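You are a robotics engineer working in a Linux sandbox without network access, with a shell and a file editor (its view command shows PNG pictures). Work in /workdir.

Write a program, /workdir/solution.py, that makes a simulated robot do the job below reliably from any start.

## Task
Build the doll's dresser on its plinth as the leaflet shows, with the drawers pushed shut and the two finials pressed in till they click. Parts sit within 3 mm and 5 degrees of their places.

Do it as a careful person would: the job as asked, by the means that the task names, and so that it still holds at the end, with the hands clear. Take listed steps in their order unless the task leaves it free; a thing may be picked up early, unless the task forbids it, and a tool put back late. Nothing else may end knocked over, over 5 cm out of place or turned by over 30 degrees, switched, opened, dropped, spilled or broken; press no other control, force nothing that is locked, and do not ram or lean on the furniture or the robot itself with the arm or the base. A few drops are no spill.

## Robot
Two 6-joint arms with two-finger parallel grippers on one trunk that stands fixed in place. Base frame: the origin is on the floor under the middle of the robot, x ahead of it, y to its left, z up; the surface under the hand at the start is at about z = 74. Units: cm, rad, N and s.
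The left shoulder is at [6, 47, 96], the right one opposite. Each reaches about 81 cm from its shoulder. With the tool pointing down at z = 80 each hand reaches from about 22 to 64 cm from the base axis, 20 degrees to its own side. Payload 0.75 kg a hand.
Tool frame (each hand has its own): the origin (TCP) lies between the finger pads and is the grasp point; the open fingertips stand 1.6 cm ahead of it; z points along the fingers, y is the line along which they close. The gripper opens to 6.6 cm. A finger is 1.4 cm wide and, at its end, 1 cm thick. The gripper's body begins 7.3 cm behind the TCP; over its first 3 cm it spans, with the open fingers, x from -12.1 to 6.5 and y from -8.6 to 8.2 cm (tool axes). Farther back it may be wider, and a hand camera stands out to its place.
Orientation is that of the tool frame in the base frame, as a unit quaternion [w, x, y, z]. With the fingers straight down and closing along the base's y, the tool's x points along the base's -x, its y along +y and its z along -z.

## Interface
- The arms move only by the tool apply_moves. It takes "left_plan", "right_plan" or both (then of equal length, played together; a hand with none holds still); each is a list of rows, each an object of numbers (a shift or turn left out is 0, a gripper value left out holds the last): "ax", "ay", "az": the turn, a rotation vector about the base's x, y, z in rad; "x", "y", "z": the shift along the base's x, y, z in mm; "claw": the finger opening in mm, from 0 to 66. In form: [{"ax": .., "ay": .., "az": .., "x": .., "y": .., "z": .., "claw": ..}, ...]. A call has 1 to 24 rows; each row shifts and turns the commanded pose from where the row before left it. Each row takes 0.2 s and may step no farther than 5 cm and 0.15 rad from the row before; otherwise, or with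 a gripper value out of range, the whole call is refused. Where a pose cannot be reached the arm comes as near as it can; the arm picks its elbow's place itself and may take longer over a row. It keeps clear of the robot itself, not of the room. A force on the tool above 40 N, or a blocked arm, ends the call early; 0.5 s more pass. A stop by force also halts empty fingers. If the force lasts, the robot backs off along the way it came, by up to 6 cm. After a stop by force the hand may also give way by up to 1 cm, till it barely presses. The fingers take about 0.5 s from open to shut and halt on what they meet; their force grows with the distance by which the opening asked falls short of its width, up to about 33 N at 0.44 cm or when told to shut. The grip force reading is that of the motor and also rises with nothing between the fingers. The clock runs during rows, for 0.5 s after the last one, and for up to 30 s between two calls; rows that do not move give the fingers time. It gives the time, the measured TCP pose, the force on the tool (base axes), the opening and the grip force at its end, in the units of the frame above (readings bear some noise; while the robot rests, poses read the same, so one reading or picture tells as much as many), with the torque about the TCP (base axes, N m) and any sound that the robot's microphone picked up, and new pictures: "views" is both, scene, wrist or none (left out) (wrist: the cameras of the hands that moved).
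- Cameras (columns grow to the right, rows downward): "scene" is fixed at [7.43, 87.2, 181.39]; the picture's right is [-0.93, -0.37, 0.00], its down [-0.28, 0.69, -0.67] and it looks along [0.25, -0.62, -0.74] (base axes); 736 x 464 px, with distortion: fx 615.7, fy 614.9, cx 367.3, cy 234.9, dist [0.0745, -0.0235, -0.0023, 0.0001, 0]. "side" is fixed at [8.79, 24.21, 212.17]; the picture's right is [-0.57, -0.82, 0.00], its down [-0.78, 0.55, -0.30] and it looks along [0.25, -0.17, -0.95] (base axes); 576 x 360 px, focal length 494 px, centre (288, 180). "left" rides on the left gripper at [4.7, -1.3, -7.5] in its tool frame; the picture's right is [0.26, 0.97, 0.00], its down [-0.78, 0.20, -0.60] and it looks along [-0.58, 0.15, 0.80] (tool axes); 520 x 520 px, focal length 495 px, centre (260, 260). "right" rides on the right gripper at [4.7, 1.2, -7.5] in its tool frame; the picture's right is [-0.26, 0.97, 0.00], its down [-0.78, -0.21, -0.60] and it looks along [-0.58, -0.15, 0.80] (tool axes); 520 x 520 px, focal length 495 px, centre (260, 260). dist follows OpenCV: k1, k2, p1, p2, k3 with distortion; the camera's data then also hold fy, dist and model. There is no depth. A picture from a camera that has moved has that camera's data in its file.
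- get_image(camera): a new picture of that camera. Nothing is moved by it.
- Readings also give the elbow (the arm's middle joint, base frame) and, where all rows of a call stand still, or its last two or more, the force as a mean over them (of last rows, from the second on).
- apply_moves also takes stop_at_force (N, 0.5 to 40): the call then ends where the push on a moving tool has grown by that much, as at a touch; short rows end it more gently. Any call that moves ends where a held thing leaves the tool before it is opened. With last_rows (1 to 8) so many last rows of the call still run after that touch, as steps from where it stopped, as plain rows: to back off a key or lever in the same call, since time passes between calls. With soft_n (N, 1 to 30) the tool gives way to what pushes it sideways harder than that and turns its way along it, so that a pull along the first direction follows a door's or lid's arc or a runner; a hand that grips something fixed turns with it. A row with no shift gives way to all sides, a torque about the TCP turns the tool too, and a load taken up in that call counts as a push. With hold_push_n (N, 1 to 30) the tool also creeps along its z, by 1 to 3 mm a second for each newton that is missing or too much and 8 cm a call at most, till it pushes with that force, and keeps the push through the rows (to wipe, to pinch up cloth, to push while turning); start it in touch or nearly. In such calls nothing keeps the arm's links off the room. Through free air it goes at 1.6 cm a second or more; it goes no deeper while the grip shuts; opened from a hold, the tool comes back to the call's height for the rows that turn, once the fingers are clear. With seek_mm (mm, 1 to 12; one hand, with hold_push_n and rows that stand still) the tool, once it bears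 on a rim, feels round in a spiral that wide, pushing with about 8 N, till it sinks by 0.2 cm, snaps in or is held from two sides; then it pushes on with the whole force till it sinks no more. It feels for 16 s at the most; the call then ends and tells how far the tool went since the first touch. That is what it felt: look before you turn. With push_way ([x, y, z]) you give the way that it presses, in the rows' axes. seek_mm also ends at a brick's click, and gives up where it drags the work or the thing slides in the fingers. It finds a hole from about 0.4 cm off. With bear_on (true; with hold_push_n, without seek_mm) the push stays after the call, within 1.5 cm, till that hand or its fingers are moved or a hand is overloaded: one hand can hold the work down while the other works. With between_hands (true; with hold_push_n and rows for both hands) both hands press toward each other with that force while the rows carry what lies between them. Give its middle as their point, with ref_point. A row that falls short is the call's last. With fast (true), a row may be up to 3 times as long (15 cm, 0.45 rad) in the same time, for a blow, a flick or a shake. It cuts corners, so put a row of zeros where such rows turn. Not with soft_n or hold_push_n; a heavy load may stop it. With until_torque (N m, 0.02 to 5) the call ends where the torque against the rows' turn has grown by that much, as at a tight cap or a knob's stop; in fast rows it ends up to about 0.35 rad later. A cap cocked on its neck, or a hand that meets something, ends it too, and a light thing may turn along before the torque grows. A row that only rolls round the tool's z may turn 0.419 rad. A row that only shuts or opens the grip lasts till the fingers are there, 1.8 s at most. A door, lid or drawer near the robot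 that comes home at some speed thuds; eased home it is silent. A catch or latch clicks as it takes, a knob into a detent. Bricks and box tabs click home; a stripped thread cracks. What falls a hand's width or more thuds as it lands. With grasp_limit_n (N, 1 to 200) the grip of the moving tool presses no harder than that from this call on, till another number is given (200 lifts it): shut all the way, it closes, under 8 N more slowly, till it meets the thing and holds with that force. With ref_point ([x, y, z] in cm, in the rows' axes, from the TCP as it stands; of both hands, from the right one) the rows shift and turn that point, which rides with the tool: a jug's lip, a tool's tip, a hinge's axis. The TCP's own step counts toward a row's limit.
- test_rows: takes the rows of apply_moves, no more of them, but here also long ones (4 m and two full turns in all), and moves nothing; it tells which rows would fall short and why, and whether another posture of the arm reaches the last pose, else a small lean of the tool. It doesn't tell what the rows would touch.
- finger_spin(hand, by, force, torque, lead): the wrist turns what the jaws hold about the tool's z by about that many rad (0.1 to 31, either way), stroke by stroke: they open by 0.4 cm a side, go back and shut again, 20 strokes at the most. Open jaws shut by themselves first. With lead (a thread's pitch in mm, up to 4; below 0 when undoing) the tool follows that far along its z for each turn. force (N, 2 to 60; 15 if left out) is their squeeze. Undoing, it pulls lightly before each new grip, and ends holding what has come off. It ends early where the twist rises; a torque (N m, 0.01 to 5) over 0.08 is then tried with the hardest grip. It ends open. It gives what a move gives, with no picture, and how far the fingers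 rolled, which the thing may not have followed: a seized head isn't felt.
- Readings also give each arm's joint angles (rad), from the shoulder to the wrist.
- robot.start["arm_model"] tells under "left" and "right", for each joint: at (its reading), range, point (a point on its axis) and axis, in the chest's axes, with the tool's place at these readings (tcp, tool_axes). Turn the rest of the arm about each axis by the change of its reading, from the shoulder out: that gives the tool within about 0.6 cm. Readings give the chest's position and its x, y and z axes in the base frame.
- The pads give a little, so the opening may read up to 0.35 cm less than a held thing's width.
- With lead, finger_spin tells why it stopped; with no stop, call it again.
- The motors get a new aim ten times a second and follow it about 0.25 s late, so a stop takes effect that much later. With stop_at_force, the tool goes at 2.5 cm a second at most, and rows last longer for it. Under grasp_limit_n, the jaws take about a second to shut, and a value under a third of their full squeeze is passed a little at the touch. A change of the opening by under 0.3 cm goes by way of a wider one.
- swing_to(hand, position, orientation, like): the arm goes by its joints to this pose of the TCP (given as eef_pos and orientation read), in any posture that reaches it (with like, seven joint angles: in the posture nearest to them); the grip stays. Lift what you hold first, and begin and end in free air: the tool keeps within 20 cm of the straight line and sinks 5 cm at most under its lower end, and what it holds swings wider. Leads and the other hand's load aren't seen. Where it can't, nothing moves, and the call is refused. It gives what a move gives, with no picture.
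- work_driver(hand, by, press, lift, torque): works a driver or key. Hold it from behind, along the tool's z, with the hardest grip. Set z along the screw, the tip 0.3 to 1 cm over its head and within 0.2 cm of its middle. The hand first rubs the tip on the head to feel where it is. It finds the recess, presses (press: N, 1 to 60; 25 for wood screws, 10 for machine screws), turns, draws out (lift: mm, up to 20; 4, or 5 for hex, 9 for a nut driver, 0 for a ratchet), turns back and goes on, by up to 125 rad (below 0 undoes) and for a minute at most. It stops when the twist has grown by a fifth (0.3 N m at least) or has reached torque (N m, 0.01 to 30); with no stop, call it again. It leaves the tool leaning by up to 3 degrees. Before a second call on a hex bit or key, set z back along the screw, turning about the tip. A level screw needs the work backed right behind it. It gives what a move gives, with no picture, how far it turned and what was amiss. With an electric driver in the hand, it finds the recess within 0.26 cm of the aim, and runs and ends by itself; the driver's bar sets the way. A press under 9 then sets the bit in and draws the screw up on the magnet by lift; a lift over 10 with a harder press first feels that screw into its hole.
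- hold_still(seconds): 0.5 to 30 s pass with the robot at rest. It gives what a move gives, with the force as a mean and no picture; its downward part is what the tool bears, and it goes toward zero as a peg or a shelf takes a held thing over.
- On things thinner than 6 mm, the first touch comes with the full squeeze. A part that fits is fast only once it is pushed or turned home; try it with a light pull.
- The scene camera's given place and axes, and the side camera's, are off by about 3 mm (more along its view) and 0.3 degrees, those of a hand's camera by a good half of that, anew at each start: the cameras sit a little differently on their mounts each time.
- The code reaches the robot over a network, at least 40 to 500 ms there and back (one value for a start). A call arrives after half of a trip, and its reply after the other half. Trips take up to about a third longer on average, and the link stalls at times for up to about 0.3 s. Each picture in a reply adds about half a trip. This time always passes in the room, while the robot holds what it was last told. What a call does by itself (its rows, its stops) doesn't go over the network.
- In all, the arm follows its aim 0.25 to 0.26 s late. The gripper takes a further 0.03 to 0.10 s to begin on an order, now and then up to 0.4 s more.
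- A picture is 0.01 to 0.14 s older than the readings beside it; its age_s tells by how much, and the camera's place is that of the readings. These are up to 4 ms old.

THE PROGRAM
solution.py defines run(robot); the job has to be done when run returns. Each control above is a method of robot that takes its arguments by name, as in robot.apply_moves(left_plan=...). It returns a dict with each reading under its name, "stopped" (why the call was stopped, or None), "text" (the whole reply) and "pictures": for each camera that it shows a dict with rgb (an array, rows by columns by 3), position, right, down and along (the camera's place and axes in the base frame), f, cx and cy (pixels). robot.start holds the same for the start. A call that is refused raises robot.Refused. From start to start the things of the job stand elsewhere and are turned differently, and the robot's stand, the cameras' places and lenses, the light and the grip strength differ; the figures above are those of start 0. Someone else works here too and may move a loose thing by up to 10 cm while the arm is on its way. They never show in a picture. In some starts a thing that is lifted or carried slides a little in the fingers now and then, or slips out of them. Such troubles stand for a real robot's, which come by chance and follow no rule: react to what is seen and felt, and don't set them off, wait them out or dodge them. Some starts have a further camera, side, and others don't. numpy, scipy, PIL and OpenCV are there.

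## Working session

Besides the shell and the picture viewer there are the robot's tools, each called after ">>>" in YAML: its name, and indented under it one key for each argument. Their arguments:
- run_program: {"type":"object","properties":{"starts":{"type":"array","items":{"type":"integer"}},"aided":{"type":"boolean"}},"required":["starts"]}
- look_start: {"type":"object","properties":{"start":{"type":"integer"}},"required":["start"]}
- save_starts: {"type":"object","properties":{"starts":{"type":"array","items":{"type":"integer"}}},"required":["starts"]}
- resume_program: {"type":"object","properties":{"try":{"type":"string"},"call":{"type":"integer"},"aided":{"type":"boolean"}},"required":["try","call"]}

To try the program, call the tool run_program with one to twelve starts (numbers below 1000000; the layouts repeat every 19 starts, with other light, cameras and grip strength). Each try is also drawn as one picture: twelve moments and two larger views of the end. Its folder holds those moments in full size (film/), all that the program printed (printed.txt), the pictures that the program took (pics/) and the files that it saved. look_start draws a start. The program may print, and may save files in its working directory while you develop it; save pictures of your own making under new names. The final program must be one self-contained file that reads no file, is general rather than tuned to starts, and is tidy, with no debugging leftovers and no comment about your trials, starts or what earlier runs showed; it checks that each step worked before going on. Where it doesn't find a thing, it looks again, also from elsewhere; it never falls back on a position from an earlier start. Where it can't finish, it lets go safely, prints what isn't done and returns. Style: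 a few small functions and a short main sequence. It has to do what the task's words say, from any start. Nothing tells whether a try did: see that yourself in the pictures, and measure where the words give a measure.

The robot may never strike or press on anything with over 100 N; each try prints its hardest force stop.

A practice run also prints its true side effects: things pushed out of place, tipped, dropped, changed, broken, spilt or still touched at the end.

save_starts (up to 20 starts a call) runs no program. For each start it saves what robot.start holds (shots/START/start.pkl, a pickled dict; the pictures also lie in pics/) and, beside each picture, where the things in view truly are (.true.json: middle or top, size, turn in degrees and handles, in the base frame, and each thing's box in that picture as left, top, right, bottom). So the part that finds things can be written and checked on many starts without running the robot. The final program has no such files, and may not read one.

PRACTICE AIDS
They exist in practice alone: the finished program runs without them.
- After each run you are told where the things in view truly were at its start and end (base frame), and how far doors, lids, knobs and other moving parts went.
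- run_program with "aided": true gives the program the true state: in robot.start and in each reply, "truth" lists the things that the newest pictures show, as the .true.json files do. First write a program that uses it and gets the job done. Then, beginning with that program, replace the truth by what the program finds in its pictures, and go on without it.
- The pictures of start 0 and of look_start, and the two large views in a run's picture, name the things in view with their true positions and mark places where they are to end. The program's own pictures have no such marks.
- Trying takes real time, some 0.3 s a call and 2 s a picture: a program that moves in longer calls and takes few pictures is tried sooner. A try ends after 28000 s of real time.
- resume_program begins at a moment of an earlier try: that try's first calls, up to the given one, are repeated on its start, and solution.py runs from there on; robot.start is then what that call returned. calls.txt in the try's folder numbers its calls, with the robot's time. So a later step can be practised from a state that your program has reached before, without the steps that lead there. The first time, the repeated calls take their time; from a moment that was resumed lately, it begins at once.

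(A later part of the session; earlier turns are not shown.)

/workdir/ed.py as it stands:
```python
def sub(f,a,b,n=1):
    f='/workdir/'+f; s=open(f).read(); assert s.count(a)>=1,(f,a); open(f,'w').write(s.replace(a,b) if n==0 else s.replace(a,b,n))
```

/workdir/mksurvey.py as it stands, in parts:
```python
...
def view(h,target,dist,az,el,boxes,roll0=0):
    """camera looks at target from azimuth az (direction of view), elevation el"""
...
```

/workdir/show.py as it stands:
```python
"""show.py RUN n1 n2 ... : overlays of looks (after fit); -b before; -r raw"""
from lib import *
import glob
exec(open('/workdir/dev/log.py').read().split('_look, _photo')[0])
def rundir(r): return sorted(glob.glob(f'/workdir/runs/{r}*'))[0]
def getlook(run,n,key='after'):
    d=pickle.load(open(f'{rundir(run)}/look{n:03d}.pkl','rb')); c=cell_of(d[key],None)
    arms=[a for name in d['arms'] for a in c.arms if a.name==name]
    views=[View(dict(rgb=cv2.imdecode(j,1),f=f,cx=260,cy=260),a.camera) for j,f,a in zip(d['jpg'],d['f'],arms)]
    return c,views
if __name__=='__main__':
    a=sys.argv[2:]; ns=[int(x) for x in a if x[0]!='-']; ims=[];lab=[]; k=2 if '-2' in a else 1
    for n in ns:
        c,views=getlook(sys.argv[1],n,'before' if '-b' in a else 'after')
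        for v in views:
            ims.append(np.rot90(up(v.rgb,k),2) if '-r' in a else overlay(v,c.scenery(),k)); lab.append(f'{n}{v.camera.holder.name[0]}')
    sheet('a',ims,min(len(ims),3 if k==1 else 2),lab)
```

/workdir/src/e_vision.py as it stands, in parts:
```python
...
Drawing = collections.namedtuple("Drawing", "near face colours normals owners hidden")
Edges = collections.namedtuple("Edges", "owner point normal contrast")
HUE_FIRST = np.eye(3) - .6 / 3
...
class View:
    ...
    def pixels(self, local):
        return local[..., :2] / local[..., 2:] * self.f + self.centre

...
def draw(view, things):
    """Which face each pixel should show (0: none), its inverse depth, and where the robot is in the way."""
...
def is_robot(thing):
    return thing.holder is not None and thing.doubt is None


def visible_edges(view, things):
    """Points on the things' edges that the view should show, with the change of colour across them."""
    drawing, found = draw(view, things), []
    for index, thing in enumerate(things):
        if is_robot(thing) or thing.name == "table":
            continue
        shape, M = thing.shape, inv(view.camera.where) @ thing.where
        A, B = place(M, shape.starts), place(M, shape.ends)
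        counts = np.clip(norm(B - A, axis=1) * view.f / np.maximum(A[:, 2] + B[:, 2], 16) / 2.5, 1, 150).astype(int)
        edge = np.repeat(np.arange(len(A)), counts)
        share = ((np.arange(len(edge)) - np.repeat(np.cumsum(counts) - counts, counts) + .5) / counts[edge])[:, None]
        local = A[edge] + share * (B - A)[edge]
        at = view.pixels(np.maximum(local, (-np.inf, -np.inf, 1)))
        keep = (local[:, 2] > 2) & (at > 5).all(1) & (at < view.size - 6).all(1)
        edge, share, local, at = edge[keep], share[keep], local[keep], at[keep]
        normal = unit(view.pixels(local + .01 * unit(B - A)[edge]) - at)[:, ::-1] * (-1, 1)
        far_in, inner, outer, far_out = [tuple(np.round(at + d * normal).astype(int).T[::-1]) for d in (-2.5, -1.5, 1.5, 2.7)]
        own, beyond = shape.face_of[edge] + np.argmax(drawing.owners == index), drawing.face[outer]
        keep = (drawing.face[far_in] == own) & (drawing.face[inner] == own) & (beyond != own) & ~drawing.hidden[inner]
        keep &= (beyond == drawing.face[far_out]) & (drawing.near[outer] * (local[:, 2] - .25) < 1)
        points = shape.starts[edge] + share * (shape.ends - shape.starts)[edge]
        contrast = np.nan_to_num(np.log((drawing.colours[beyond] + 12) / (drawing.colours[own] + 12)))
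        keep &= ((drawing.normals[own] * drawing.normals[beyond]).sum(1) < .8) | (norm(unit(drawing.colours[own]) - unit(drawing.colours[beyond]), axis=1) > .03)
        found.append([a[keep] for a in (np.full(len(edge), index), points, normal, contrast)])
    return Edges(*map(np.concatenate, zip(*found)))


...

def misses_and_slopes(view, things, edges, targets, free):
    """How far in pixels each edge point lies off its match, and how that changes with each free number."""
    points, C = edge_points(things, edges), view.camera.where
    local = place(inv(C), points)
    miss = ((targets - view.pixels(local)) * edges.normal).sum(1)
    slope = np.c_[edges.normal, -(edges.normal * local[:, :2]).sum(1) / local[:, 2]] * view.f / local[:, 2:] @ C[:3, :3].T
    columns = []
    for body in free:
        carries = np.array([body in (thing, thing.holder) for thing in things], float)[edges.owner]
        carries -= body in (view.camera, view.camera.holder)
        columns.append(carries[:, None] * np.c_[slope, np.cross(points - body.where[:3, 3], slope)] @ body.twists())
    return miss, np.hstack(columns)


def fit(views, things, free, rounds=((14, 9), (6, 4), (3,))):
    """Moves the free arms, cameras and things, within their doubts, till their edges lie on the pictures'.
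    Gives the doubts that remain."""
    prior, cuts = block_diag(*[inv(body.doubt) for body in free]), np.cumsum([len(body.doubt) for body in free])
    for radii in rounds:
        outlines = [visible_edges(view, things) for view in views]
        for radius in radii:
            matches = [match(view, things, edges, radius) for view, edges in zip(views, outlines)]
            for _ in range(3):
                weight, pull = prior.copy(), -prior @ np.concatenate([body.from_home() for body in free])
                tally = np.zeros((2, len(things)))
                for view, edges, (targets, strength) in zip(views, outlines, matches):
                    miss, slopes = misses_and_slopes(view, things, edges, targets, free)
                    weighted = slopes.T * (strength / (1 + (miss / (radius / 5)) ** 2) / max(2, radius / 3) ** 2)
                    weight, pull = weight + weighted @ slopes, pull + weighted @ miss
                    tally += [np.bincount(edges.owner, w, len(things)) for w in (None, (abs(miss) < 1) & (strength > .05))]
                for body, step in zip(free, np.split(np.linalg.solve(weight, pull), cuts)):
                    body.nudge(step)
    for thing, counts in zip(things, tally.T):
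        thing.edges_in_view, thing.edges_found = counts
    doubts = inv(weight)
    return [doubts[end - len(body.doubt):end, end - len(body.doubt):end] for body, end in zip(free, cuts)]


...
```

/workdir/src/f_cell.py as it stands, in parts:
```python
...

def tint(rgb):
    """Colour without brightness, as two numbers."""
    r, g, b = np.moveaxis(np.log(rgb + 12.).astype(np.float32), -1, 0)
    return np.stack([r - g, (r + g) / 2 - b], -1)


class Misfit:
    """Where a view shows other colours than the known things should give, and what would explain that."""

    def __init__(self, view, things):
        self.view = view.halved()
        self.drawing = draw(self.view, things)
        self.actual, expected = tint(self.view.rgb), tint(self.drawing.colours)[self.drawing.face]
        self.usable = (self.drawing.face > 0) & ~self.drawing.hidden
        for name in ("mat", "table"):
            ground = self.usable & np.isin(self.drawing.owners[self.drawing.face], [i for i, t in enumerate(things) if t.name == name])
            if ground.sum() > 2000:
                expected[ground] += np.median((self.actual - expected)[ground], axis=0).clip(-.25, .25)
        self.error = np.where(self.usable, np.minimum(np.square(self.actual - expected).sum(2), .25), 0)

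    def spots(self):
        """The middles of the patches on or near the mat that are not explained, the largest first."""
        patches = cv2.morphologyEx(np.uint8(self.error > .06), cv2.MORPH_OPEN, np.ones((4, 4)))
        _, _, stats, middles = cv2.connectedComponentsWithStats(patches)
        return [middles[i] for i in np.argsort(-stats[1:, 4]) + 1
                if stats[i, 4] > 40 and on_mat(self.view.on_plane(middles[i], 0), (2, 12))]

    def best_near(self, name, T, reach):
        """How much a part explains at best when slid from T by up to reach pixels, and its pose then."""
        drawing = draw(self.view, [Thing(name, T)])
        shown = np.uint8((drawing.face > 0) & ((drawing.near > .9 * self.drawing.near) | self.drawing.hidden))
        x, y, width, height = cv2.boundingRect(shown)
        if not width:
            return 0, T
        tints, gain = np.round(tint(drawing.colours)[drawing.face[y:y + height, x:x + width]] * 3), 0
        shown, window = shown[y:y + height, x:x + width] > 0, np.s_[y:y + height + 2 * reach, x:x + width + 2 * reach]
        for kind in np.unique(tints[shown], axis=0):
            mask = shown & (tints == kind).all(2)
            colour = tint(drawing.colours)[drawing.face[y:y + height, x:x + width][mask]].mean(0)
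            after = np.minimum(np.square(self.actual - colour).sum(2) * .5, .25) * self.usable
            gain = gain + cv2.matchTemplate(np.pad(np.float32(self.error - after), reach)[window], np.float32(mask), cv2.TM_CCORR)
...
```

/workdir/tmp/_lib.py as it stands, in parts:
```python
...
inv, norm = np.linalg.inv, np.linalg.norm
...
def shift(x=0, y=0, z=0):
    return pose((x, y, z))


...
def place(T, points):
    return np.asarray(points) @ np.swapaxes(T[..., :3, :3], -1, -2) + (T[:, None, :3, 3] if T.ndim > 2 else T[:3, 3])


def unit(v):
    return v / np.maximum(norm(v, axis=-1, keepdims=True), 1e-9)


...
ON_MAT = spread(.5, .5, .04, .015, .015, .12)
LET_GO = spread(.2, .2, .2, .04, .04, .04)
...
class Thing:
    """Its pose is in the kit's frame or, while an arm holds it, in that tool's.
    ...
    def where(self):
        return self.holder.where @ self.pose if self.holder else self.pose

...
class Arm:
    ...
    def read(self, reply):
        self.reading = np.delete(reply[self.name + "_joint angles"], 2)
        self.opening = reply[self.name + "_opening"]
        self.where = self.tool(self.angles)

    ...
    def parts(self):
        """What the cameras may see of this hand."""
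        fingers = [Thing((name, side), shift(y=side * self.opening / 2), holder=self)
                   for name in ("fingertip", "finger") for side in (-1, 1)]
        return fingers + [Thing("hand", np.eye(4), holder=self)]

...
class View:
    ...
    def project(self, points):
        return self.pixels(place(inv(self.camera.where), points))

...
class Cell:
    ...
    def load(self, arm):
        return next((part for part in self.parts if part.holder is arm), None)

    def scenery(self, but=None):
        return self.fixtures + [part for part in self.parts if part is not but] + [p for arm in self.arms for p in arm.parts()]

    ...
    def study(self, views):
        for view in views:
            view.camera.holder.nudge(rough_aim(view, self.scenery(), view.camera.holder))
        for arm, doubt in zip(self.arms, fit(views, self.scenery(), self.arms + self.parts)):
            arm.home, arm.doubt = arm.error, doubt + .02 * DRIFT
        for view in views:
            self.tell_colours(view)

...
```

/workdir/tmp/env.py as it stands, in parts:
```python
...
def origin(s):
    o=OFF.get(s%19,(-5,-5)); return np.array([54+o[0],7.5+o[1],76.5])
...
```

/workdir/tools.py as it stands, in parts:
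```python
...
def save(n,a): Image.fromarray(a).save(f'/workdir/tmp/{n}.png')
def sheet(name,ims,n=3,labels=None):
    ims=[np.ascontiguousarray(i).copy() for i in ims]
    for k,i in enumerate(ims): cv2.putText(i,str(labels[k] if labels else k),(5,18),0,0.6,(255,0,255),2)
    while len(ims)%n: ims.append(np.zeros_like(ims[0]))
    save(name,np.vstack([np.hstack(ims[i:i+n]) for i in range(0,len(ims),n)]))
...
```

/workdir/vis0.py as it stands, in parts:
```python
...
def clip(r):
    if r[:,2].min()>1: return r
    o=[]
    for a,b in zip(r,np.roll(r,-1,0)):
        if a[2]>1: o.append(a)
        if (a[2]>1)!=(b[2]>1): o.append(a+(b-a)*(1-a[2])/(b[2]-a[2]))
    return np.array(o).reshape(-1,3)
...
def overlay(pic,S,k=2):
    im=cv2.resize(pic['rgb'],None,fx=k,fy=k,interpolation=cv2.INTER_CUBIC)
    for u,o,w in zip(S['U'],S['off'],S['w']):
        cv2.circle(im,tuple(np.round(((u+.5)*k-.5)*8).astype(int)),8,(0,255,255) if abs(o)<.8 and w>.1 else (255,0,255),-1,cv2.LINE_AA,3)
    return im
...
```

```bash
cd /workdir; ls runs/009_start2 | head -50 | tr '\n' ' '; tail -n +1 runs/009_start0/printed.txt | grep -A40 "STEP 3" | cut -c1-260
```

```text
calls.txt film film.png look001.pkl look002.pkl look003.pkl look004.pkl look005.pkl look006.pkl look007.pkl look008.pkl look009.pkl look010.pkl look011.pkl look012.pkl look013.pkl look014.pkl look015.pkl look016.pkl look017.pkl look018.pkl look019.pkl moves.pkl pics printed.txt solution.py state00.pkl state01.pkl state02.pkl state03.pkl [87 142s] === STEP 3 drawer shelf
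[87 142s] take drawer shelf at [ -3.5 -18.2   1.1] right w4.5 at [ 0.  -4.5  0.3] z[ 0.    0.17 -0.98] cam[0.  1.  0.2]
[90 150s]  look20 r -1.1 -0.2 -1.6|+0.0 +0.3 +0.4 all 892/1134
[90 150s]      drawer shelf 190/193 at [ -3.56 -18.24   1.1 ] [ 0.1  0.1 -0. ] changed -0.6 -0.4 -0.0|+0.1 +0.1 -0.0 true-est -0.4 +0.4 +0.0 yaw 0 tilt 0
[91 152s]        r move +0.2 +3.9 -18.6 miss -1.5 +0.2 -1.3|-0.0 +0.3 +0.2 F [-4.2, -3.6, 1.8] open 5.49/0.1 
[92 154s]        r move +1.4 +2.4 -13.4 miss +2.5 +0.6 +4.6|+0.4 -0.4 -0.1 F [-5.5, -4.4, 2.8] open 5.49/0.0 
[93 155s]        r move -2.5 -0.6 -4.6 miss +0.6 +0.1 +0.2|+0.2 -0.3 -0.0 F [3.7, 1.7, 2.8] open 5.49/0.0 
[95 160s]        r move -0.0 -0.0 +27.0 miss +0.0 +0.1 -0.3|-0.0 +0.0 +0.3 F [-1.5, -0.2, -7.0] open 4.39/33.3 
[95 160s] lay_down [-17.    2.    0.3] [[1.0, 0.0, 0.0], [0.0, 1.0, 0.0], [0.0, 0.0, 1.0]]
[98 167s]  look21 r -1.4 -0.6 -1.4|-0.2 +0.3 -0.0 all 346/414
[98 167s]      drawer shelf 185/230 at [-17.2    1.98   2.6 ] [-2.2  0.2  0.1] changed +0.3 -0.2 +1.5|-0.0 -2.2 -0.1 true-est +1.0 +0.2 +1.0 yaw 0 tilt 2
[99 169s]        r move +1.8 -0.4 -19.9 miss +1.8 +0.3 +2.0|+0.2 -0.2 -0.2 F [3.7, 6.3, 2.1] open 4.39/33.0 
[100 170s]        r move -1.8 -0.3 -8.0 miss +0.3 +0.5 +1.5|+0.1 -0.1 -0.2 F [0.4, -0.8, 6.0] open 4.39/32.9 
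[100 170s] let_go 
[102 174s]        r move -0.0 -2.5 +11.7 miss +0.4 +0.2 -0.1|+0.1 -0.1 +0.0 F [10.8, 16.5, -4.3] open 5.48/0.0 
[103 176s]        r move -0.0 -4.9 +22.5 miss +0.9 +0.5 +1.7|+0.2 -0.0 -0.1 F [10.7, 16.5, -3.8] open 5.48/0.1 
[103 176s] take drawer shelf at [-16.96   2.05   0.3 ] left w4.5 at [0.  1.5 0.3] z[ 0.   -0.17 -0.98] cam[ 0.  -1.   0.2]
[107 190s]  look22 l -0.9 +0.7 +0.4|+0.3 +0.0 -0.4 all 447/564
[107 190s]      drawer shelf 250/261 at [-16.9    2.1    0.31] [-0.2  0.4 -0.1] changed +0.6 +0.4 +0.1|-0.2 +0.4 -0.1 true-est -0.0 +0.0 -0.1 yaw 0 tilt 0
[108 192s]        l move +5.6 -1.7 -18.7 miss -0.8 +0.8 +1.1|-0.0 +0.0 -0.1 F [-6.7, 5.0, 2.0] open 5.46/0.1 
[109 193s]        l move +0.8 -1.2 -3.0 miss +0.3 +0.3 +0.0|-0.1 -0.1 -0.1 F [-5.6, 6.8, 2.2] open 5.46/0.0 
[110 195s]        l move -0.4 -2.6 -12.8 miss -0.4 +0.0 -0.3|+0.0 -0.1 -0.1 F [-6.0, 7.2, 3.3] open 5.46/0.0 
[112 200s]        l move +0.0 -0.0 +35.0 miss -2.4 +2.2 -7.5|+0.7 +0.7 -0.3 F [1.5, -1.5, -11.0] open 4.4/33.1 
[112 200s] fit_in drawer shelf to [-0.35  0.    4.92]
[113 204s]    !! apply_moves stopped in row 15 (left hand): the force on the tool passed its limit at 40 N (the readings are from after the stop) (hand on the other arm); the commanded pose is now the measured one ['stops so far: 1, the hardest at 40 N', 'stop
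[113 204s]    MISHAP in travel the left arm stopped: stopped in row 15 (left hand): the force on the tool passed its limit at 40 N (the readings are from after the stop) (hand on the other arm); the commanded pose is now the measured one
[113 204s]    MISHAP in fit_in the left arm stopped: stopped in row 15 (left hand): the force on the tool passed its limit at 40 N (the readings are from after the stop) (hand on the other arm); the commanded pose is now the measured one
drawer shelf: the left arm stopped: stopped in row 15 (left hand): the force on the tool passed its limit at 40 N (the readings are from after the stop) (hand on the other arm); the commanded pose is now the measured one
[113 204s] recover 
[113 204s] fit_in drawer shelf to [-0.35  0.    4.92]
Traceback (most recent call last):
  File "solution.py", line 1721, in run
    globals().get('dev_run', _run)(Spy(robot))
    ~~~~~~~~~~~~~~~~~~~~~~~~~~~~~~^^^^^^^^^^^^
  File "solution.py", line 1556, in run
    if not build(cell, step):
           ~~~~~^^^^^^^^^^^^
  File "solution.py", line 1710, in build
    return _build(cell, step)
  File "solution.py", line 1543, in build
    seat(cell, started[0] if started else bring(cell, step), step)
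```

View /workdir/runs/009_start2/film.png

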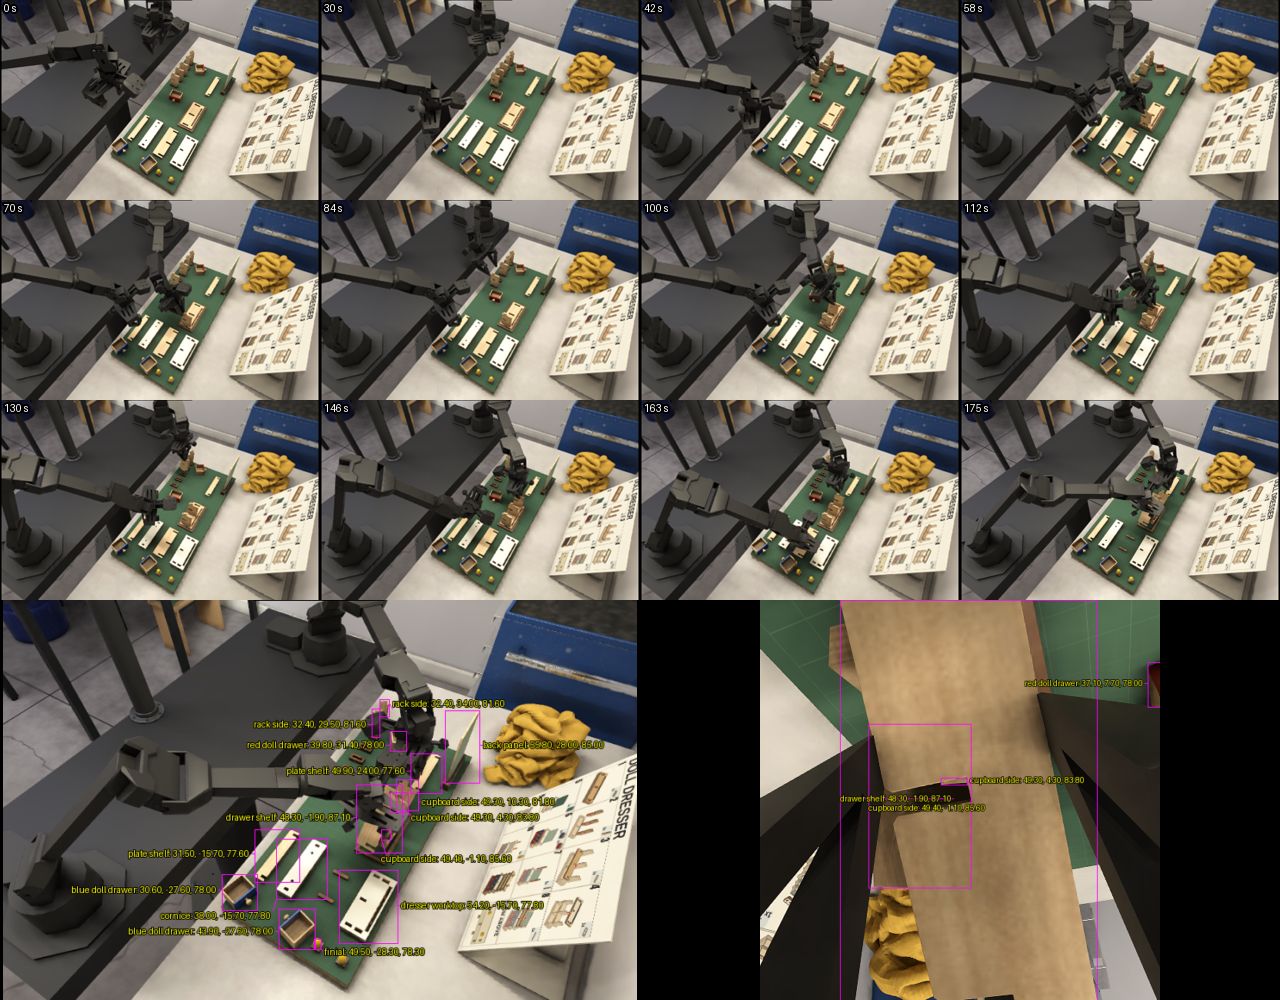

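View /workdir/runs/009_start0/film.png

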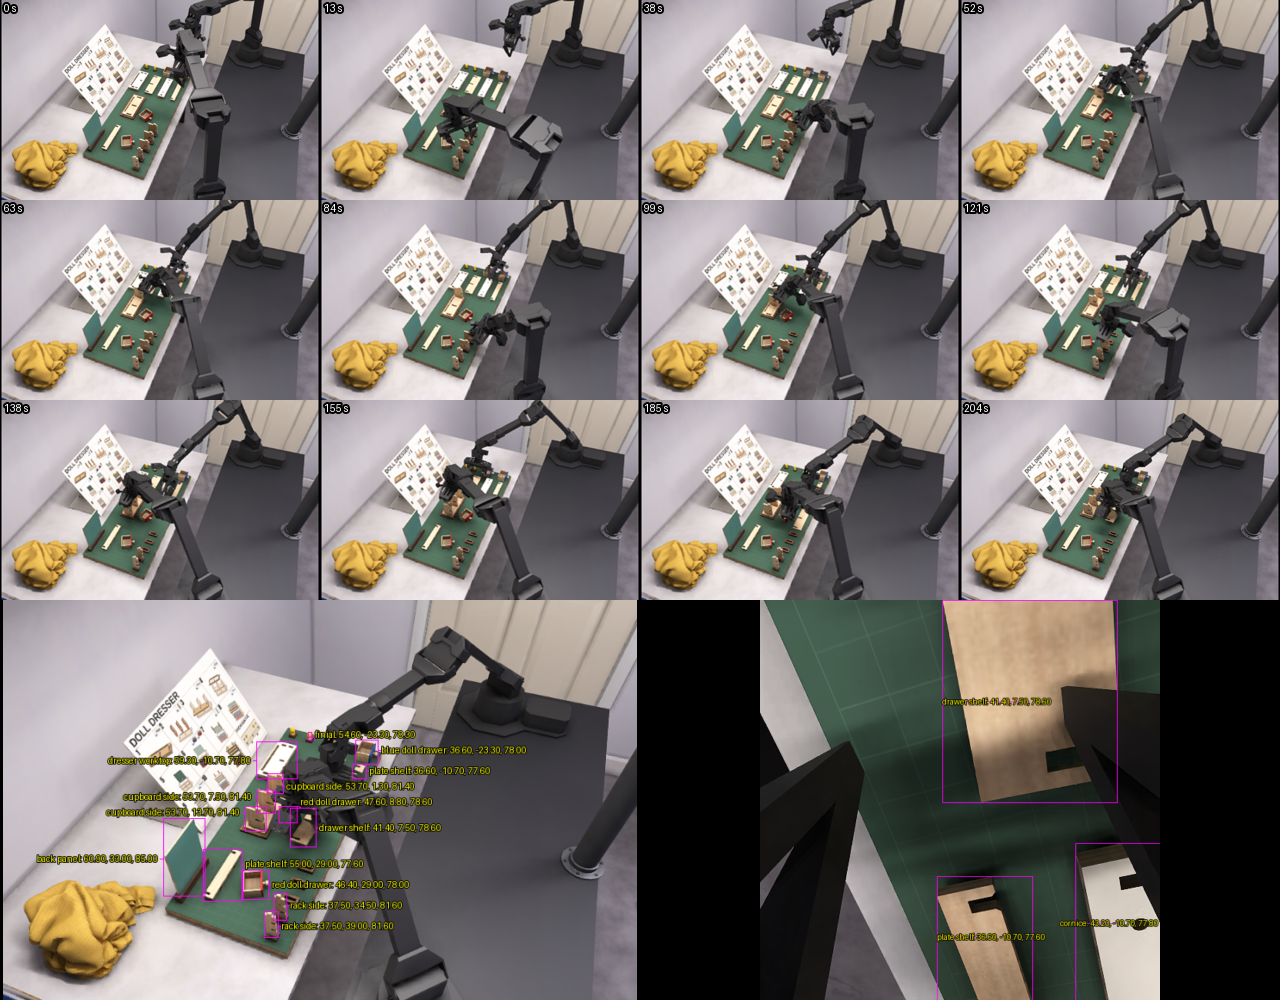

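```bash
cd /workdir; cat > crop.py <<'E'
"""crop.py RUN n [n...] [k=3] [-b]: raw+overlay crops round the working part"""
from show import *
def crop(c,v,p,k,half=110,over=True):
    u=v.project(p.where[:3,3]); im=overlay(v,c.scenery(),k,rot=False) if over else up(v.rgb,k)
    x,y=np.clip(np.round(u).astype(int),half,520-half)
    return np.rot90(im[(y-half)*k:(y+half)*k,(x-half)*k:(x+half)*k],2)
if __name__=='__main__':
    run=sys.argv[1]; opts=dict(a.split('=') for a in sys.argv[2:] if '=' in a); ims=[];lab=[]
    for n in [int(a) for a in sys.argv[2:] if a.isdigit()]:
        c,views=getlook(run,n,'before' if '-b' in sys.argv else 'after')
        if 'at' in opts: p=Thing('mat',shift(*eval(opts['at'])))
        else: p=([q for q in c.parts if q.holder] or [q for q in c.parts if np.array_equal(q.doubt,LET_GO)] or [c.parts[0]])[0]
        for v in views:
            if opts.get('cam',v.camera.holder.name[0])!=v.camera.holder.name[0]: continue
            for over in ((False,True) if '-o' not in sys.argv and '-r' not in sys.argv else ('-o' in sys.argv,)):
                ims.append(crop(c,v,p,int(opts.get('k',2)),int(opts.get('h',130)),over)); lab.append(f'{n}{v.camera.holder.name[0]}')
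    sheet('a',ims,int(opts.get('n',2)),lab)
E
python3 crop.py 009_start1 12 k=2 h=170
```

```text
(no output)
```

View /workdir/tmp/a.png

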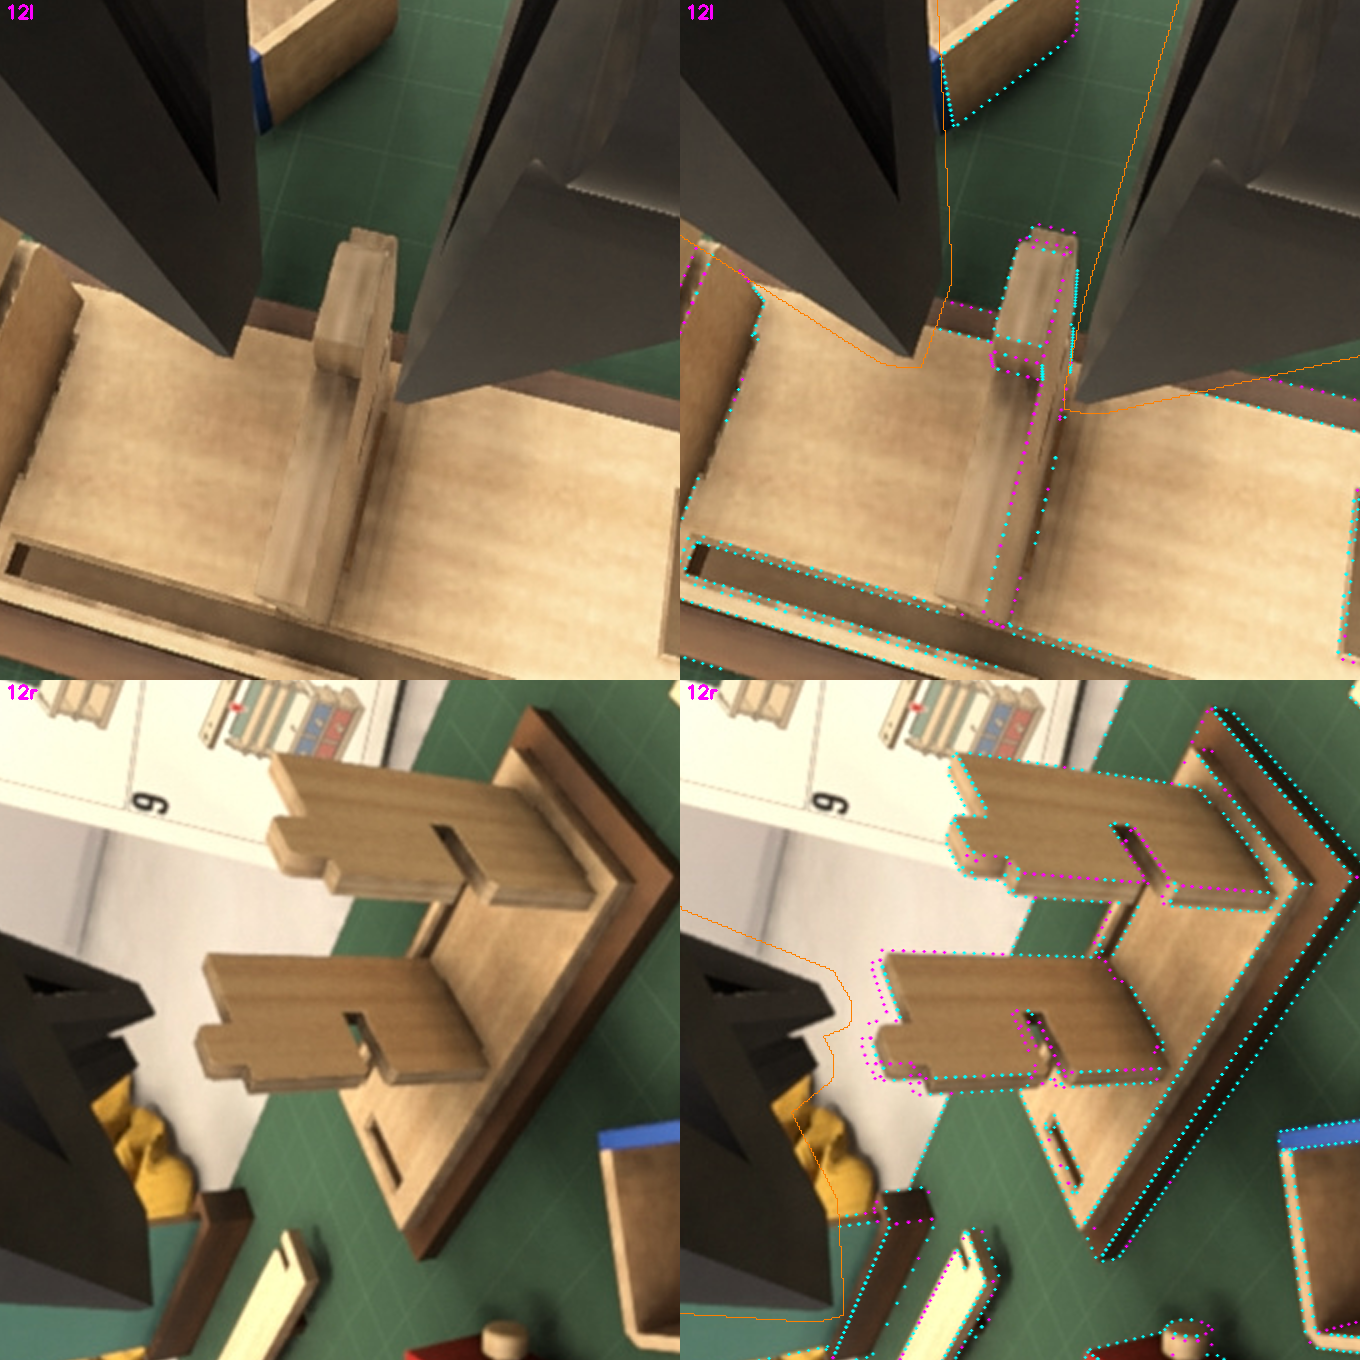

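```bash
cd /workdir; cat > bench.py <<'E'
"""bench.py RUNGLOB [part] : replays looks, errors of the working parts against truth"""
import os; os.environ['OMP_NUM_THREADS']='1'; os.environ['OPENBLAS_NUM_THREADS']='1'
from show import *
import multiprocessing
cv2.setNumThreads(1)
NAMES={'worktop': 'dresser worktop', 'red drawer': 'red doll drawer', 'blue drawer': 'blue doll drawer'}
def one(f):
    run=f.split('/')[-2]; n=int(f[-7:-4]); d=pickle.load(open(f,'rb'))
    c,views=getlook(run,n,'before'); o=origin(int(run.split('start')[1].split('_')[0])); t0=time.time()
    c.study(views); out=[]
    for p in c.parts:
        ts=[t for t in d['truth'] if t['name']==NAMES.get(p.name,p.name)]
        if not ts or p.edges_in_view<20: continue
        t=min(ts,key=lambda t:norm(np.array(t['centre'])-o-p.where[:3,3])); e=p.where[:3,3]-(np.array(t['centre'])-o)
        if norm(e)>1.5: continue
        kind='held' if p.holder else 'letgo' if np.array_equal(p.doubt,LET_GO) else 'placed' if p.goal is not None else 'mat' if p.doubt is ON_MAT else 'holder'
        if kind in('placed','letgo') and p.name=='cupboard side' and abs(t['centre'][2]-81.4)<.01: e[2]=p.where[2,3]-4.9
        out.append((run,n,p.name,kind,e,p.edges_found,p.edges_in_view,p.seen,p.missed))
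    return out,time.time()-t0
if __name__=='__main__':
    fs=sorted(f for g in sys.argv[1].split(',') for f in glob.glob(f'/workdir/runs/{g}*/look*.pkl'))
    if len(sys.argv)>2: fs=fs[::int(sys.argv[2])]
    with multiprocessing.Pool(2) as P: res=P.map(one,fs)
    R=[r for o,_ in res for r in o]; print(len(fs),'looks',np.mean([t for _,t in res]).round(2),'s each')
    for key in sorted({(r[3],r[2]) for r in R}):
        rs=[r for r in R if (r[3],r[2])==key]; E=np.array([r[4] for r in rs])*10; q=np.array([r[5]/r[6] for r in rs])
        print(f'{key[0]:7s}{key[1]:14s}{len(rs):4d} mean',E.mean(0),'sd',E.std(0),'max',abs(E).max(0),'ratio',np.percentile(q,[0,10,50]),'missed',sum(r[8] for r in rs))
    for r in R:
        if r[3] in('held','letgo') and (norm(r[4])>.17 or not r[7]): print(r[:4],(r[4]*10).round(1),f'{r[5]:.0f}/{r[6]:.0f}')
E
time python3 bench.py 009
```

```text
92 looks 0.41 s each
held   cupboard side   44 mean [-0.2   0.12 -0.2 ] sd [0.32 0.42 0.55] max [0.84 1.16 1.97] ratio [0.42 0.52 0.72] missed 0
held   drawer shelf     1 mean [-0.84  0.02 -0.79] sd [0. 0. 0.] max [0.84 0.02 0.79] ratio [0.79 0.79 0.79] missed 0
holder back panel      47 mean [ 0.1  -0.02 -0.  ] sd [0.13 0.12 0.01] max [0.47 0.3  0.06] ratio [0.75 0.79 0.91] missed 0
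holder cornice         54 mean [ 0.18 -0.1   0.04] sd [0.26 0.23 0.04] max [0.82 0.59 0.11] ratio [0.78 0.83 0.92] missed 0
holder cupboard side   47 mean [-0.43  0.    0.01] sd [0.42 0.14 0.03] max [1.   0.3  0.11] ratio [0.67 0.73 0.8 ] missed 0
holder drawer shelf    46 mean [ 0.27  0.14 -0.02] sd [0.52 0.22 0.03] max [1.01 0.66 0.1 ] ratio [0.85 0.88 0.97] missed 0
holder finial           1 mean [-0.11  0.26 -0.01] sd [0. 0. 0.] max [0.11 0.26 0.01] ratio [0.49 0.49 0.49] missed 0
holder plate shelf     78 mean [ 0.17 -0.08  0.03] sd [0.18 0.22 0.03] max [0.59 0.83 0.1 ] ratio [0.63 0.83 0.93] missed 0
holder rack side       15 mean [-0.32 -0.15 -0.  ] sd [0.22 0.18 0.01] max [0.63 0.52 0.03] ratio [0.38 0.48 0.76] missed 0
holder worktop         47 mean [-0.03  0.27  0.01] sd [0.21 0.19 0.03] max [0.47 0.63 0.09] ratio [0.66 0.78 0.89] missed 0
letgo  cupboard side   15 mean [0.2  0.4  0.55] sd [0.35 0.4  1.13] max [0.82 0.94 3.04] ratio [0.36 0.45 0.73] missed 0
mat    blue drawer     24 mean [0.04 0.19 0.27] sd [0.3  0.42 0.14] max [0.77 0.78 0.53] ratio [0.65 0.73 0.78] missed 0
mat    drawer shelf     1 mean [ 0.02 -0.06  0.12] sd [0. 0. 0.] max [0.02 0.06 0.12] ratio [0.96 0.96 0.96] missed 0
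mat    red drawer      81 mean [0.12 0.52 0.26] sd [0.61 1.13 0.1 ] max [1.54 2.99 0.54] ratio [0.41 0.51 0.72] missed 0
placed cupboard side   46 mean [0.2  0.14 0.04] sd [0.25 0.35 0.06] max [0.62 0.82 0.16] ratio [0.53 0.6  0.69] missed 0
('009_start1', 6, 'cupboard side', 'held') [ 0.1  0.8 -1.6] 202/274
('009_start1', 12, 'cupboard side', 'letgo') [0.7 0.  3. ] 201/427
('009_start1', 13, 'cupboard side', 'letgo') [0.6 0.  3. ] 188/417
('009_start2', 17, 'cupboard side', 'held') [-0.3  0.5 -2. ] 252/399
('009_start3', 10, 'cupboard side', 'held') [ 0.1  0.2 -0.5] 177/414
('009_start3', 11, 'cupboard side', 'held') [ 0.   0.4 -0.2] 179/426
('009_start4', 8, 'cupboard side', 'letgo') [0.8 0.8 1.2] 174/479
('009_start4', 9, 'cupboard side', 'letgo') [0.8 0.9 1.9] 215/479
real	0m20.007s
user	0m37.423s
sys	0m0.752s
```

```bash
cd /workdir; python3 crop.py 009_start3 10 k=2 h=150; cp tmp/a.png tmp/b.png;  python3 crop.py 009_start4 8 k=2 h=150; python3 -c "
from PIL import Image
a,b=Image.open('tmp/a.png'),Image.open('tmp/b.png'); c=Image.new('RGB',(2400,1200)); c.paste(b,(0,0)); c.paste(a,(1200,0)); c.resize((1800,900),Image.LANCZOS).save('tmp/a.png')"
```

```text
(no output)
```

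View /workdir/tmp/a.png

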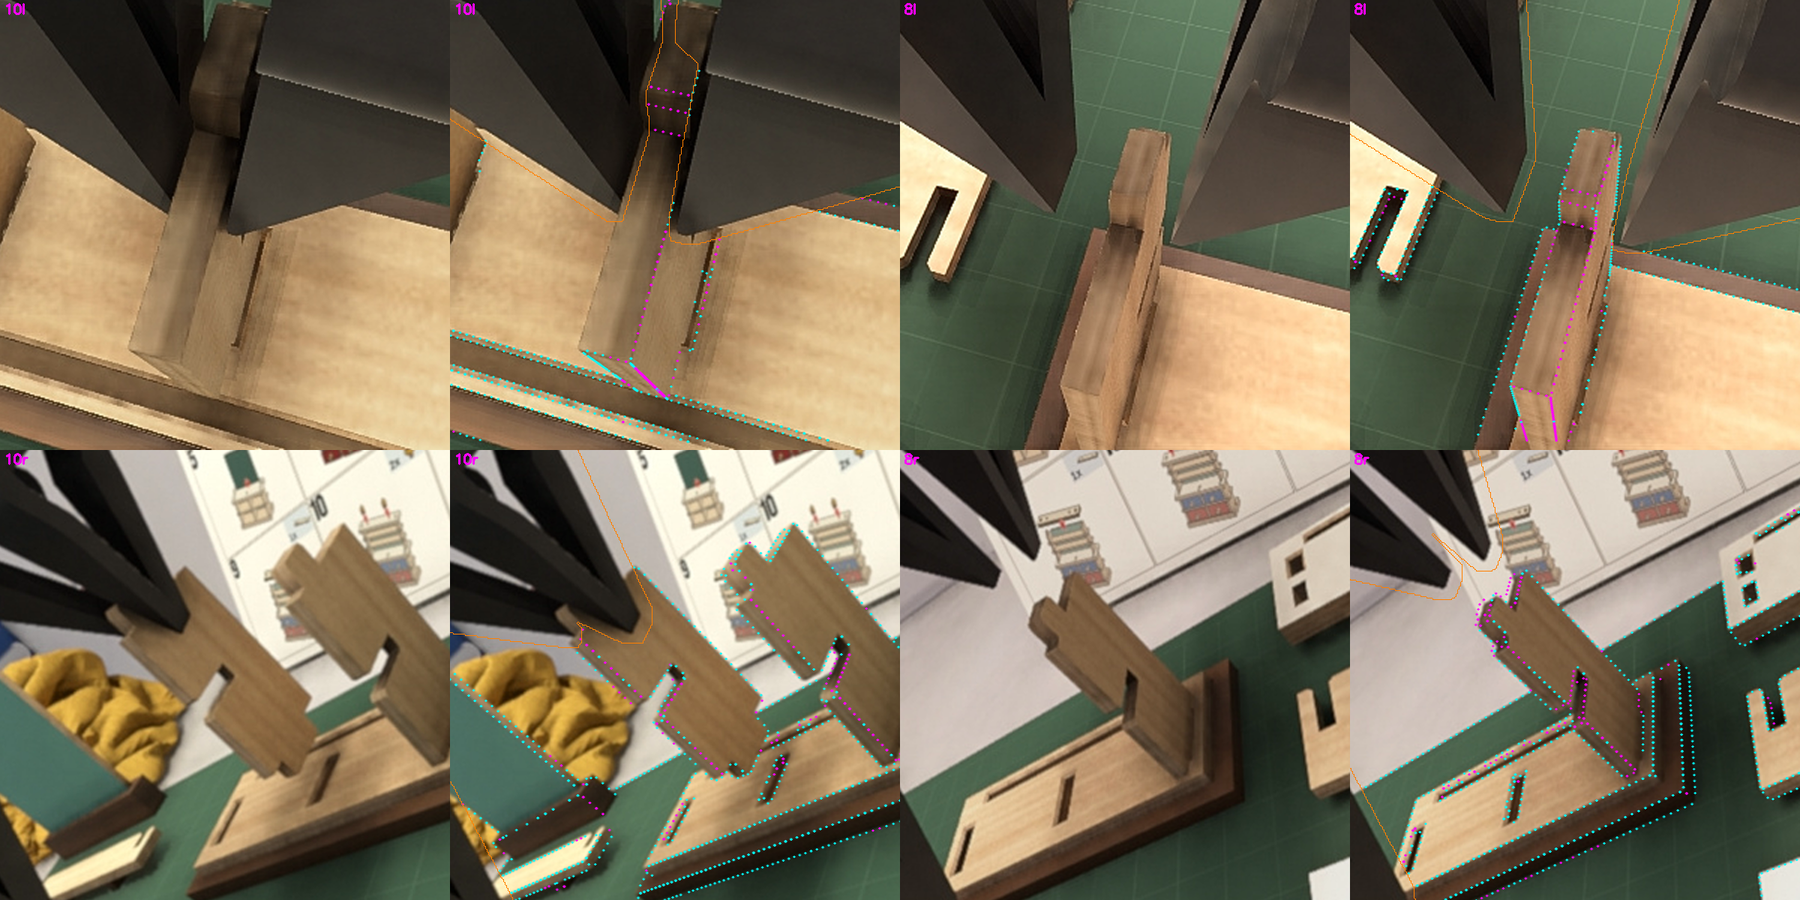

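```bash
cd /workdir; cp -r src tmp/src_009; python3 - <<'E'
from ed import sub
s=open('src/e_vision.py').read()
a=s.index('def visible_edges'); b=s.index('def misses_and_slopes')
s=s[:a]+'''def tint(rgb):
    """Colour without brightness, as two numbers."""
    r, g, b = np.moveaxis(np.log(np.float32(rgb) + 12), -1, 0)
    return np.stack([r - g, (r + g) / 2 - b], -1)


def edge_samples(view, shape, M):
    """Points along the edges of a shape that stands at M before the camera, about 5 pixels apart,
    with the number of the edge that each lies on."""
    ends = [view.pixels(np.maximum(place(M, end), (-np.inf, -np.inf, 5))) for end in (shape.starts, shape.ends)]
    counts = np.clip(norm(ends[1] - ends[0], axis=1) / 5 + .6, 0, 150).astype(int)
    edge = np.repeat(np.arange(len(counts)), counts)
    share = (np.arange(len(edge)) - np.repeat(np.cumsum(counts) - counts, counts) + .5) / counts[edge]
    return shape.starts[edge] + share[:, None] * (shape.ends - shape.starts)[edge], edge


def visible_edges(view, things):
    """Points on the things' edges that the view should show, with the colours on their two sides."""
    drawing, found = draw(view, things), []
    for index, thing in enumerate(things):
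        if is_robot(thing) or thing.name == "table":
            continue
        shape, M = thing.shape, inv(view.camera.where) @ thing.where
        points, edge = edge_samples(view, shape, M)
        local = place(M, points)
        at = view.pixels(np.maximum(local, (-np.inf, -np.inf, 1)))
        keep = (local[:, 2] > 2) & (at > 5).all(1) & (at < view.size - 6).all(1)
        points, edge, local, at = points[keep], edge[keep], local[keep], at[keep]
        along = unit(shape.ends - shape.starts)[edge] @ M[:3, :3].T
        normal = unit(view.pixels(local + .01 * along) - at)[:, ::-1] * (-1, 1)
        far_in, inner, outer, far_out = [tuple(np.round(at + d * normal).astype(int).T[::-1])
                                         for d in (-2.5, -1.5, 1.5, 2.7)]
        own, beyond = shape.face_of[edge] + np.argmax(drawing.owners == index), drawing.face[outer]
        keep = (drawing.face[far_in] == own) & (drawing.face[inner] == own) & ~drawing.hidden[inner]
        keep &= (beyond != own) & (beyond == drawing.face[far_out]) & (drawing.near[outer] * (local[:, 2] - .25) < 1)
        keep &= ((drawing.normals[own] * drawing.normals[beyond]).sum(1) < .8) \\
            | (drawing.near[outer] * (local[:, 2] + .4) < 1) \\
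            | (norm(unit(drawing.colours[own]) - unit(drawing.colours[beyond]), axis=1) > .03)
        sides = np.stack([drawing.colours[own], drawing.colours[beyond]], 1)
        found.append([a[keep] for a in (np.full(len(edge), index), points, normal, sides)])
    owner, points, normals, sides = map(np.concatenate, zip(*found))
    cast = (tint(view.rgb[::4, ::4]) - tint(drawing.colours)[drawing.face[::4, ::4]])[~drawing.hidden[::4, ::4]]
    tints = tint(sides) + np.nanmedian(np.vstack([cast, (0, 0)]), axis=0).clip(-.15, .15)
    contrast = np.nan_to_num(np.log((sides[:, 1] + 12) / (sides[:, 0] + 12))) @ HUE_FIRST
    return Edges(owner, points, normals, tints, contrast, np.clip(norm(contrast, axis=1) / CLEAR, .2, 1))


def edge_points(things, edges):
    poses = np.array([thing.where for thing in things])[edges.owner]
    return (poses[:, :3, :3] @ edges.point[..., None])[..., 0] + poses[:, :3, 3]


CLEAR, TSIG, FLOOR = .3, .15, .1


def match(view, things, edges, radius):
    """For each edge point the best fitting edge of the picture within radius pixels, and its strength."""
    if not len(edges.owner):
        return np.zeros((0, 2)), np.zeros(0)
    at, steps = view.project(edge_points(things, edges)), np.arange(-radius - 2.5, radius + 2.51, .5)
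    grid = np.float32(at[:, None] + steps[:, None] * edges.normal[:, None])
    smooth = cv2.GaussianBlur(np.float32(view.rgb), (0, 0), max(.7, radius / 10))
    colours = cv2.remap(smooth, grid, None, cv2.INTER_LINEAR, borderMode=cv2.BORDER_REPLICATE)
    change = (colours[:, 2:] - colours[:, :-2])[:, 3:-3]
    likeness = (unit(change / (colours[:, 4:-4] + 12) @ HUE_FIRST) * unit(edges.contrast)[:, None]).sum(2)
    clarity = edges.clarity[:, None]
    strength = norm(change, axis=2) * (clarity * np.maximum(likeness, 0) ** 2 + .3 * (1 - clarity))
    tints = tint(colours)
    off_colour = sum(np.nan_to_num(np.square(side - edges.tints[:, [k]]).sum(2))
                     for k, side in enumerate((tints[:, :-10], tints[:, 10:])))
    before, here, after, offsets = strength[:, :-2], strength[:, 1:-1], strength[:, 2:], steps[5:-5]
    trust = np.maximum(np.exp(-off_colour / TSIG), FLOOR) * np.clip((here - 2) / 20, 0, 1.5)
    merit = ((here >= before) & (here > after)) * trust * np.exp(-(offsets / radius) ** 2)
    best = np.arange(len(at)), merit.argmax(1)
    between = .25 * (before - after)[best] / np.minimum((before + after - 2 * here)[best], -1e-6)
    offset = offsets[best[1]] + np.clip(between, -.5, .5)
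    return at + offset[:, None] * edges.normal, (merit[best] > 0) * np.minimum(trust[best], 1)


'''+s[b:]
s=s.replace('"owner point normal contrast"','"owner point normal tints contrast clarity"')
s=s.replace('''tally += [np.bincount(edges.owner, w, len(things)) for w in (None, (abs(miss) < 1) & (strength > .05))]''',
'''hits = (abs(miss) < 1.3) & (strength > .05)
                    tally += [np.bincount(edges.owner, edges.clarity * counted, len(things)) for counted in (1, hits)]''')
open('src/e_vision.py','w').write(s)
sub('src/f_cell.py','''def tint(rgb):
    """Colour without brightness, as two numbers."""
    r, g, b = np.moveaxis(np.log(rgb + 12.).astype(np.float32), -1, 0)
    return np.stack([r - g, (r + g) / 2 - b], -1)


''','')
E
python3 bench.py 009
```

```text
92 looks 0.55 s each
held   cupboard side   44 mean [-0.11  0.14 -0.2 ] sd [0.34 0.42 0.64] max [1.02 1.17 2.8 ] ratio [0.44 0.5  0.79] missed 0
held   drawer shelf     1 mean [-0.81  0.11 -0.61] sd [0. 0. 0.] max [0.81 0.11 0.61] ratio [0.85 0.85 0.85] missed 0
holder back panel      47 mean [ 0.07 -0.01 -0.  ] sd [0.13 0.12 0.01] max [0.46 0.33 0.06] ratio [0.71 0.76 0.86] missed 0
holder cornice         53 mean [ 0.21 -0.12  0.05] sd [0.27 0.23 0.03] max [0.8  0.58 0.11] ratio [0.85 0.89 0.97] missed 0
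holder cupboard side   47 mean [-0.45  0.01 -0.  ] sd [0.36 0.13 0.02] max [1.11 0.26 0.05] ratio [0.68 0.76 0.88] missed 0
holder drawer shelf    47 mean [ 0.31  0.13 -0.02] sd [0.57 0.18 0.04] max [1.91 0.52 0.19] ratio [0.78 0.92 0.97] missed 0
holder finial           1 mean [-0.04  0.29 -0.01] sd [0. 0. 0.] max [0.04 0.29 0.01] ratio [0.5 0.5 0.5] missed 0
holder plate shelf     66 mean [ 0.15 -0.07  0.02] sd [0.18 0.21 0.02] max [0.57 0.54 0.08] ratio [0.67 0.93 0.96] missed 0
holder rack side       15 mean [-0.15 -0.06  0.  ] sd [0.14 0.19 0.01] max [0.29 0.5  0.02] ratio [0.6  0.61 0.85] missed 0
holder worktop         48 mean [0.01 0.24 0.02] sd [0.2  0.19 0.03] max [0.38 0.65 0.14] ratio [0.83 0.85 0.94] missed 0
letgo  cupboard side   15 mean [0.21 0.38 0.26] sd [0.35 0.34 0.78] max [1.   0.92 2.14] ratio [0.42 0.47 0.82] missed 0
mat    blue drawer     24 mean [0.07 0.18 0.28] sd [0.31 0.41 0.11] max [0.77 0.76 0.48] ratio [0.71 0.77 0.89] missed 0
mat    drawer shelf     1 mean [ 0.01 -0.1   0.11] sd [0. 0. 0.] max [0.01 0.1  0.11] ratio [0.98 0.98 0.98] missed 0
mat    red drawer      76 mean [0.11 0.37 0.26] sd [0.63 1.14 0.09] max [2.04 2.94 0.55] ratio [0.39 0.6  0.81] missed 0
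placed cupboard side   45 mean [0.25 0.13 0.04] sd [0.24 0.34 0.07] max [0.66 0.7  0.15] ratio [0.66 0.68 0.78] missed 0
('009_start1', 11, 'cupboard side', 'held') [-0.1 -0.2  0.5] 90/202
('009_start1', 12, 'cupboard side', 'letgo') [0.6 0.1 2.1] 139/285
('009_start1', 13, 'cupboard side', 'letgo') [0.6 0.1 2.1] 144/292
('009_start2', 17, 'cupboard side', 'held') [-0.4  0.4 -1.7] 128/193
('009_start4', 5, 'cupboard side', 'held') [ 1.   1.  -1.2] 104/212
('009_start4', 7, 'cupboard side', 'held') [ 0.2  0.5 -0.3] 88/202
('009_start4', 9, 'cupboard side', 'letgo') [1.  0.9 0.8] 126/298
('009_start7', 9, 'cupboard side', 'held') [-0.4  0.1  2.8] 111/159
```

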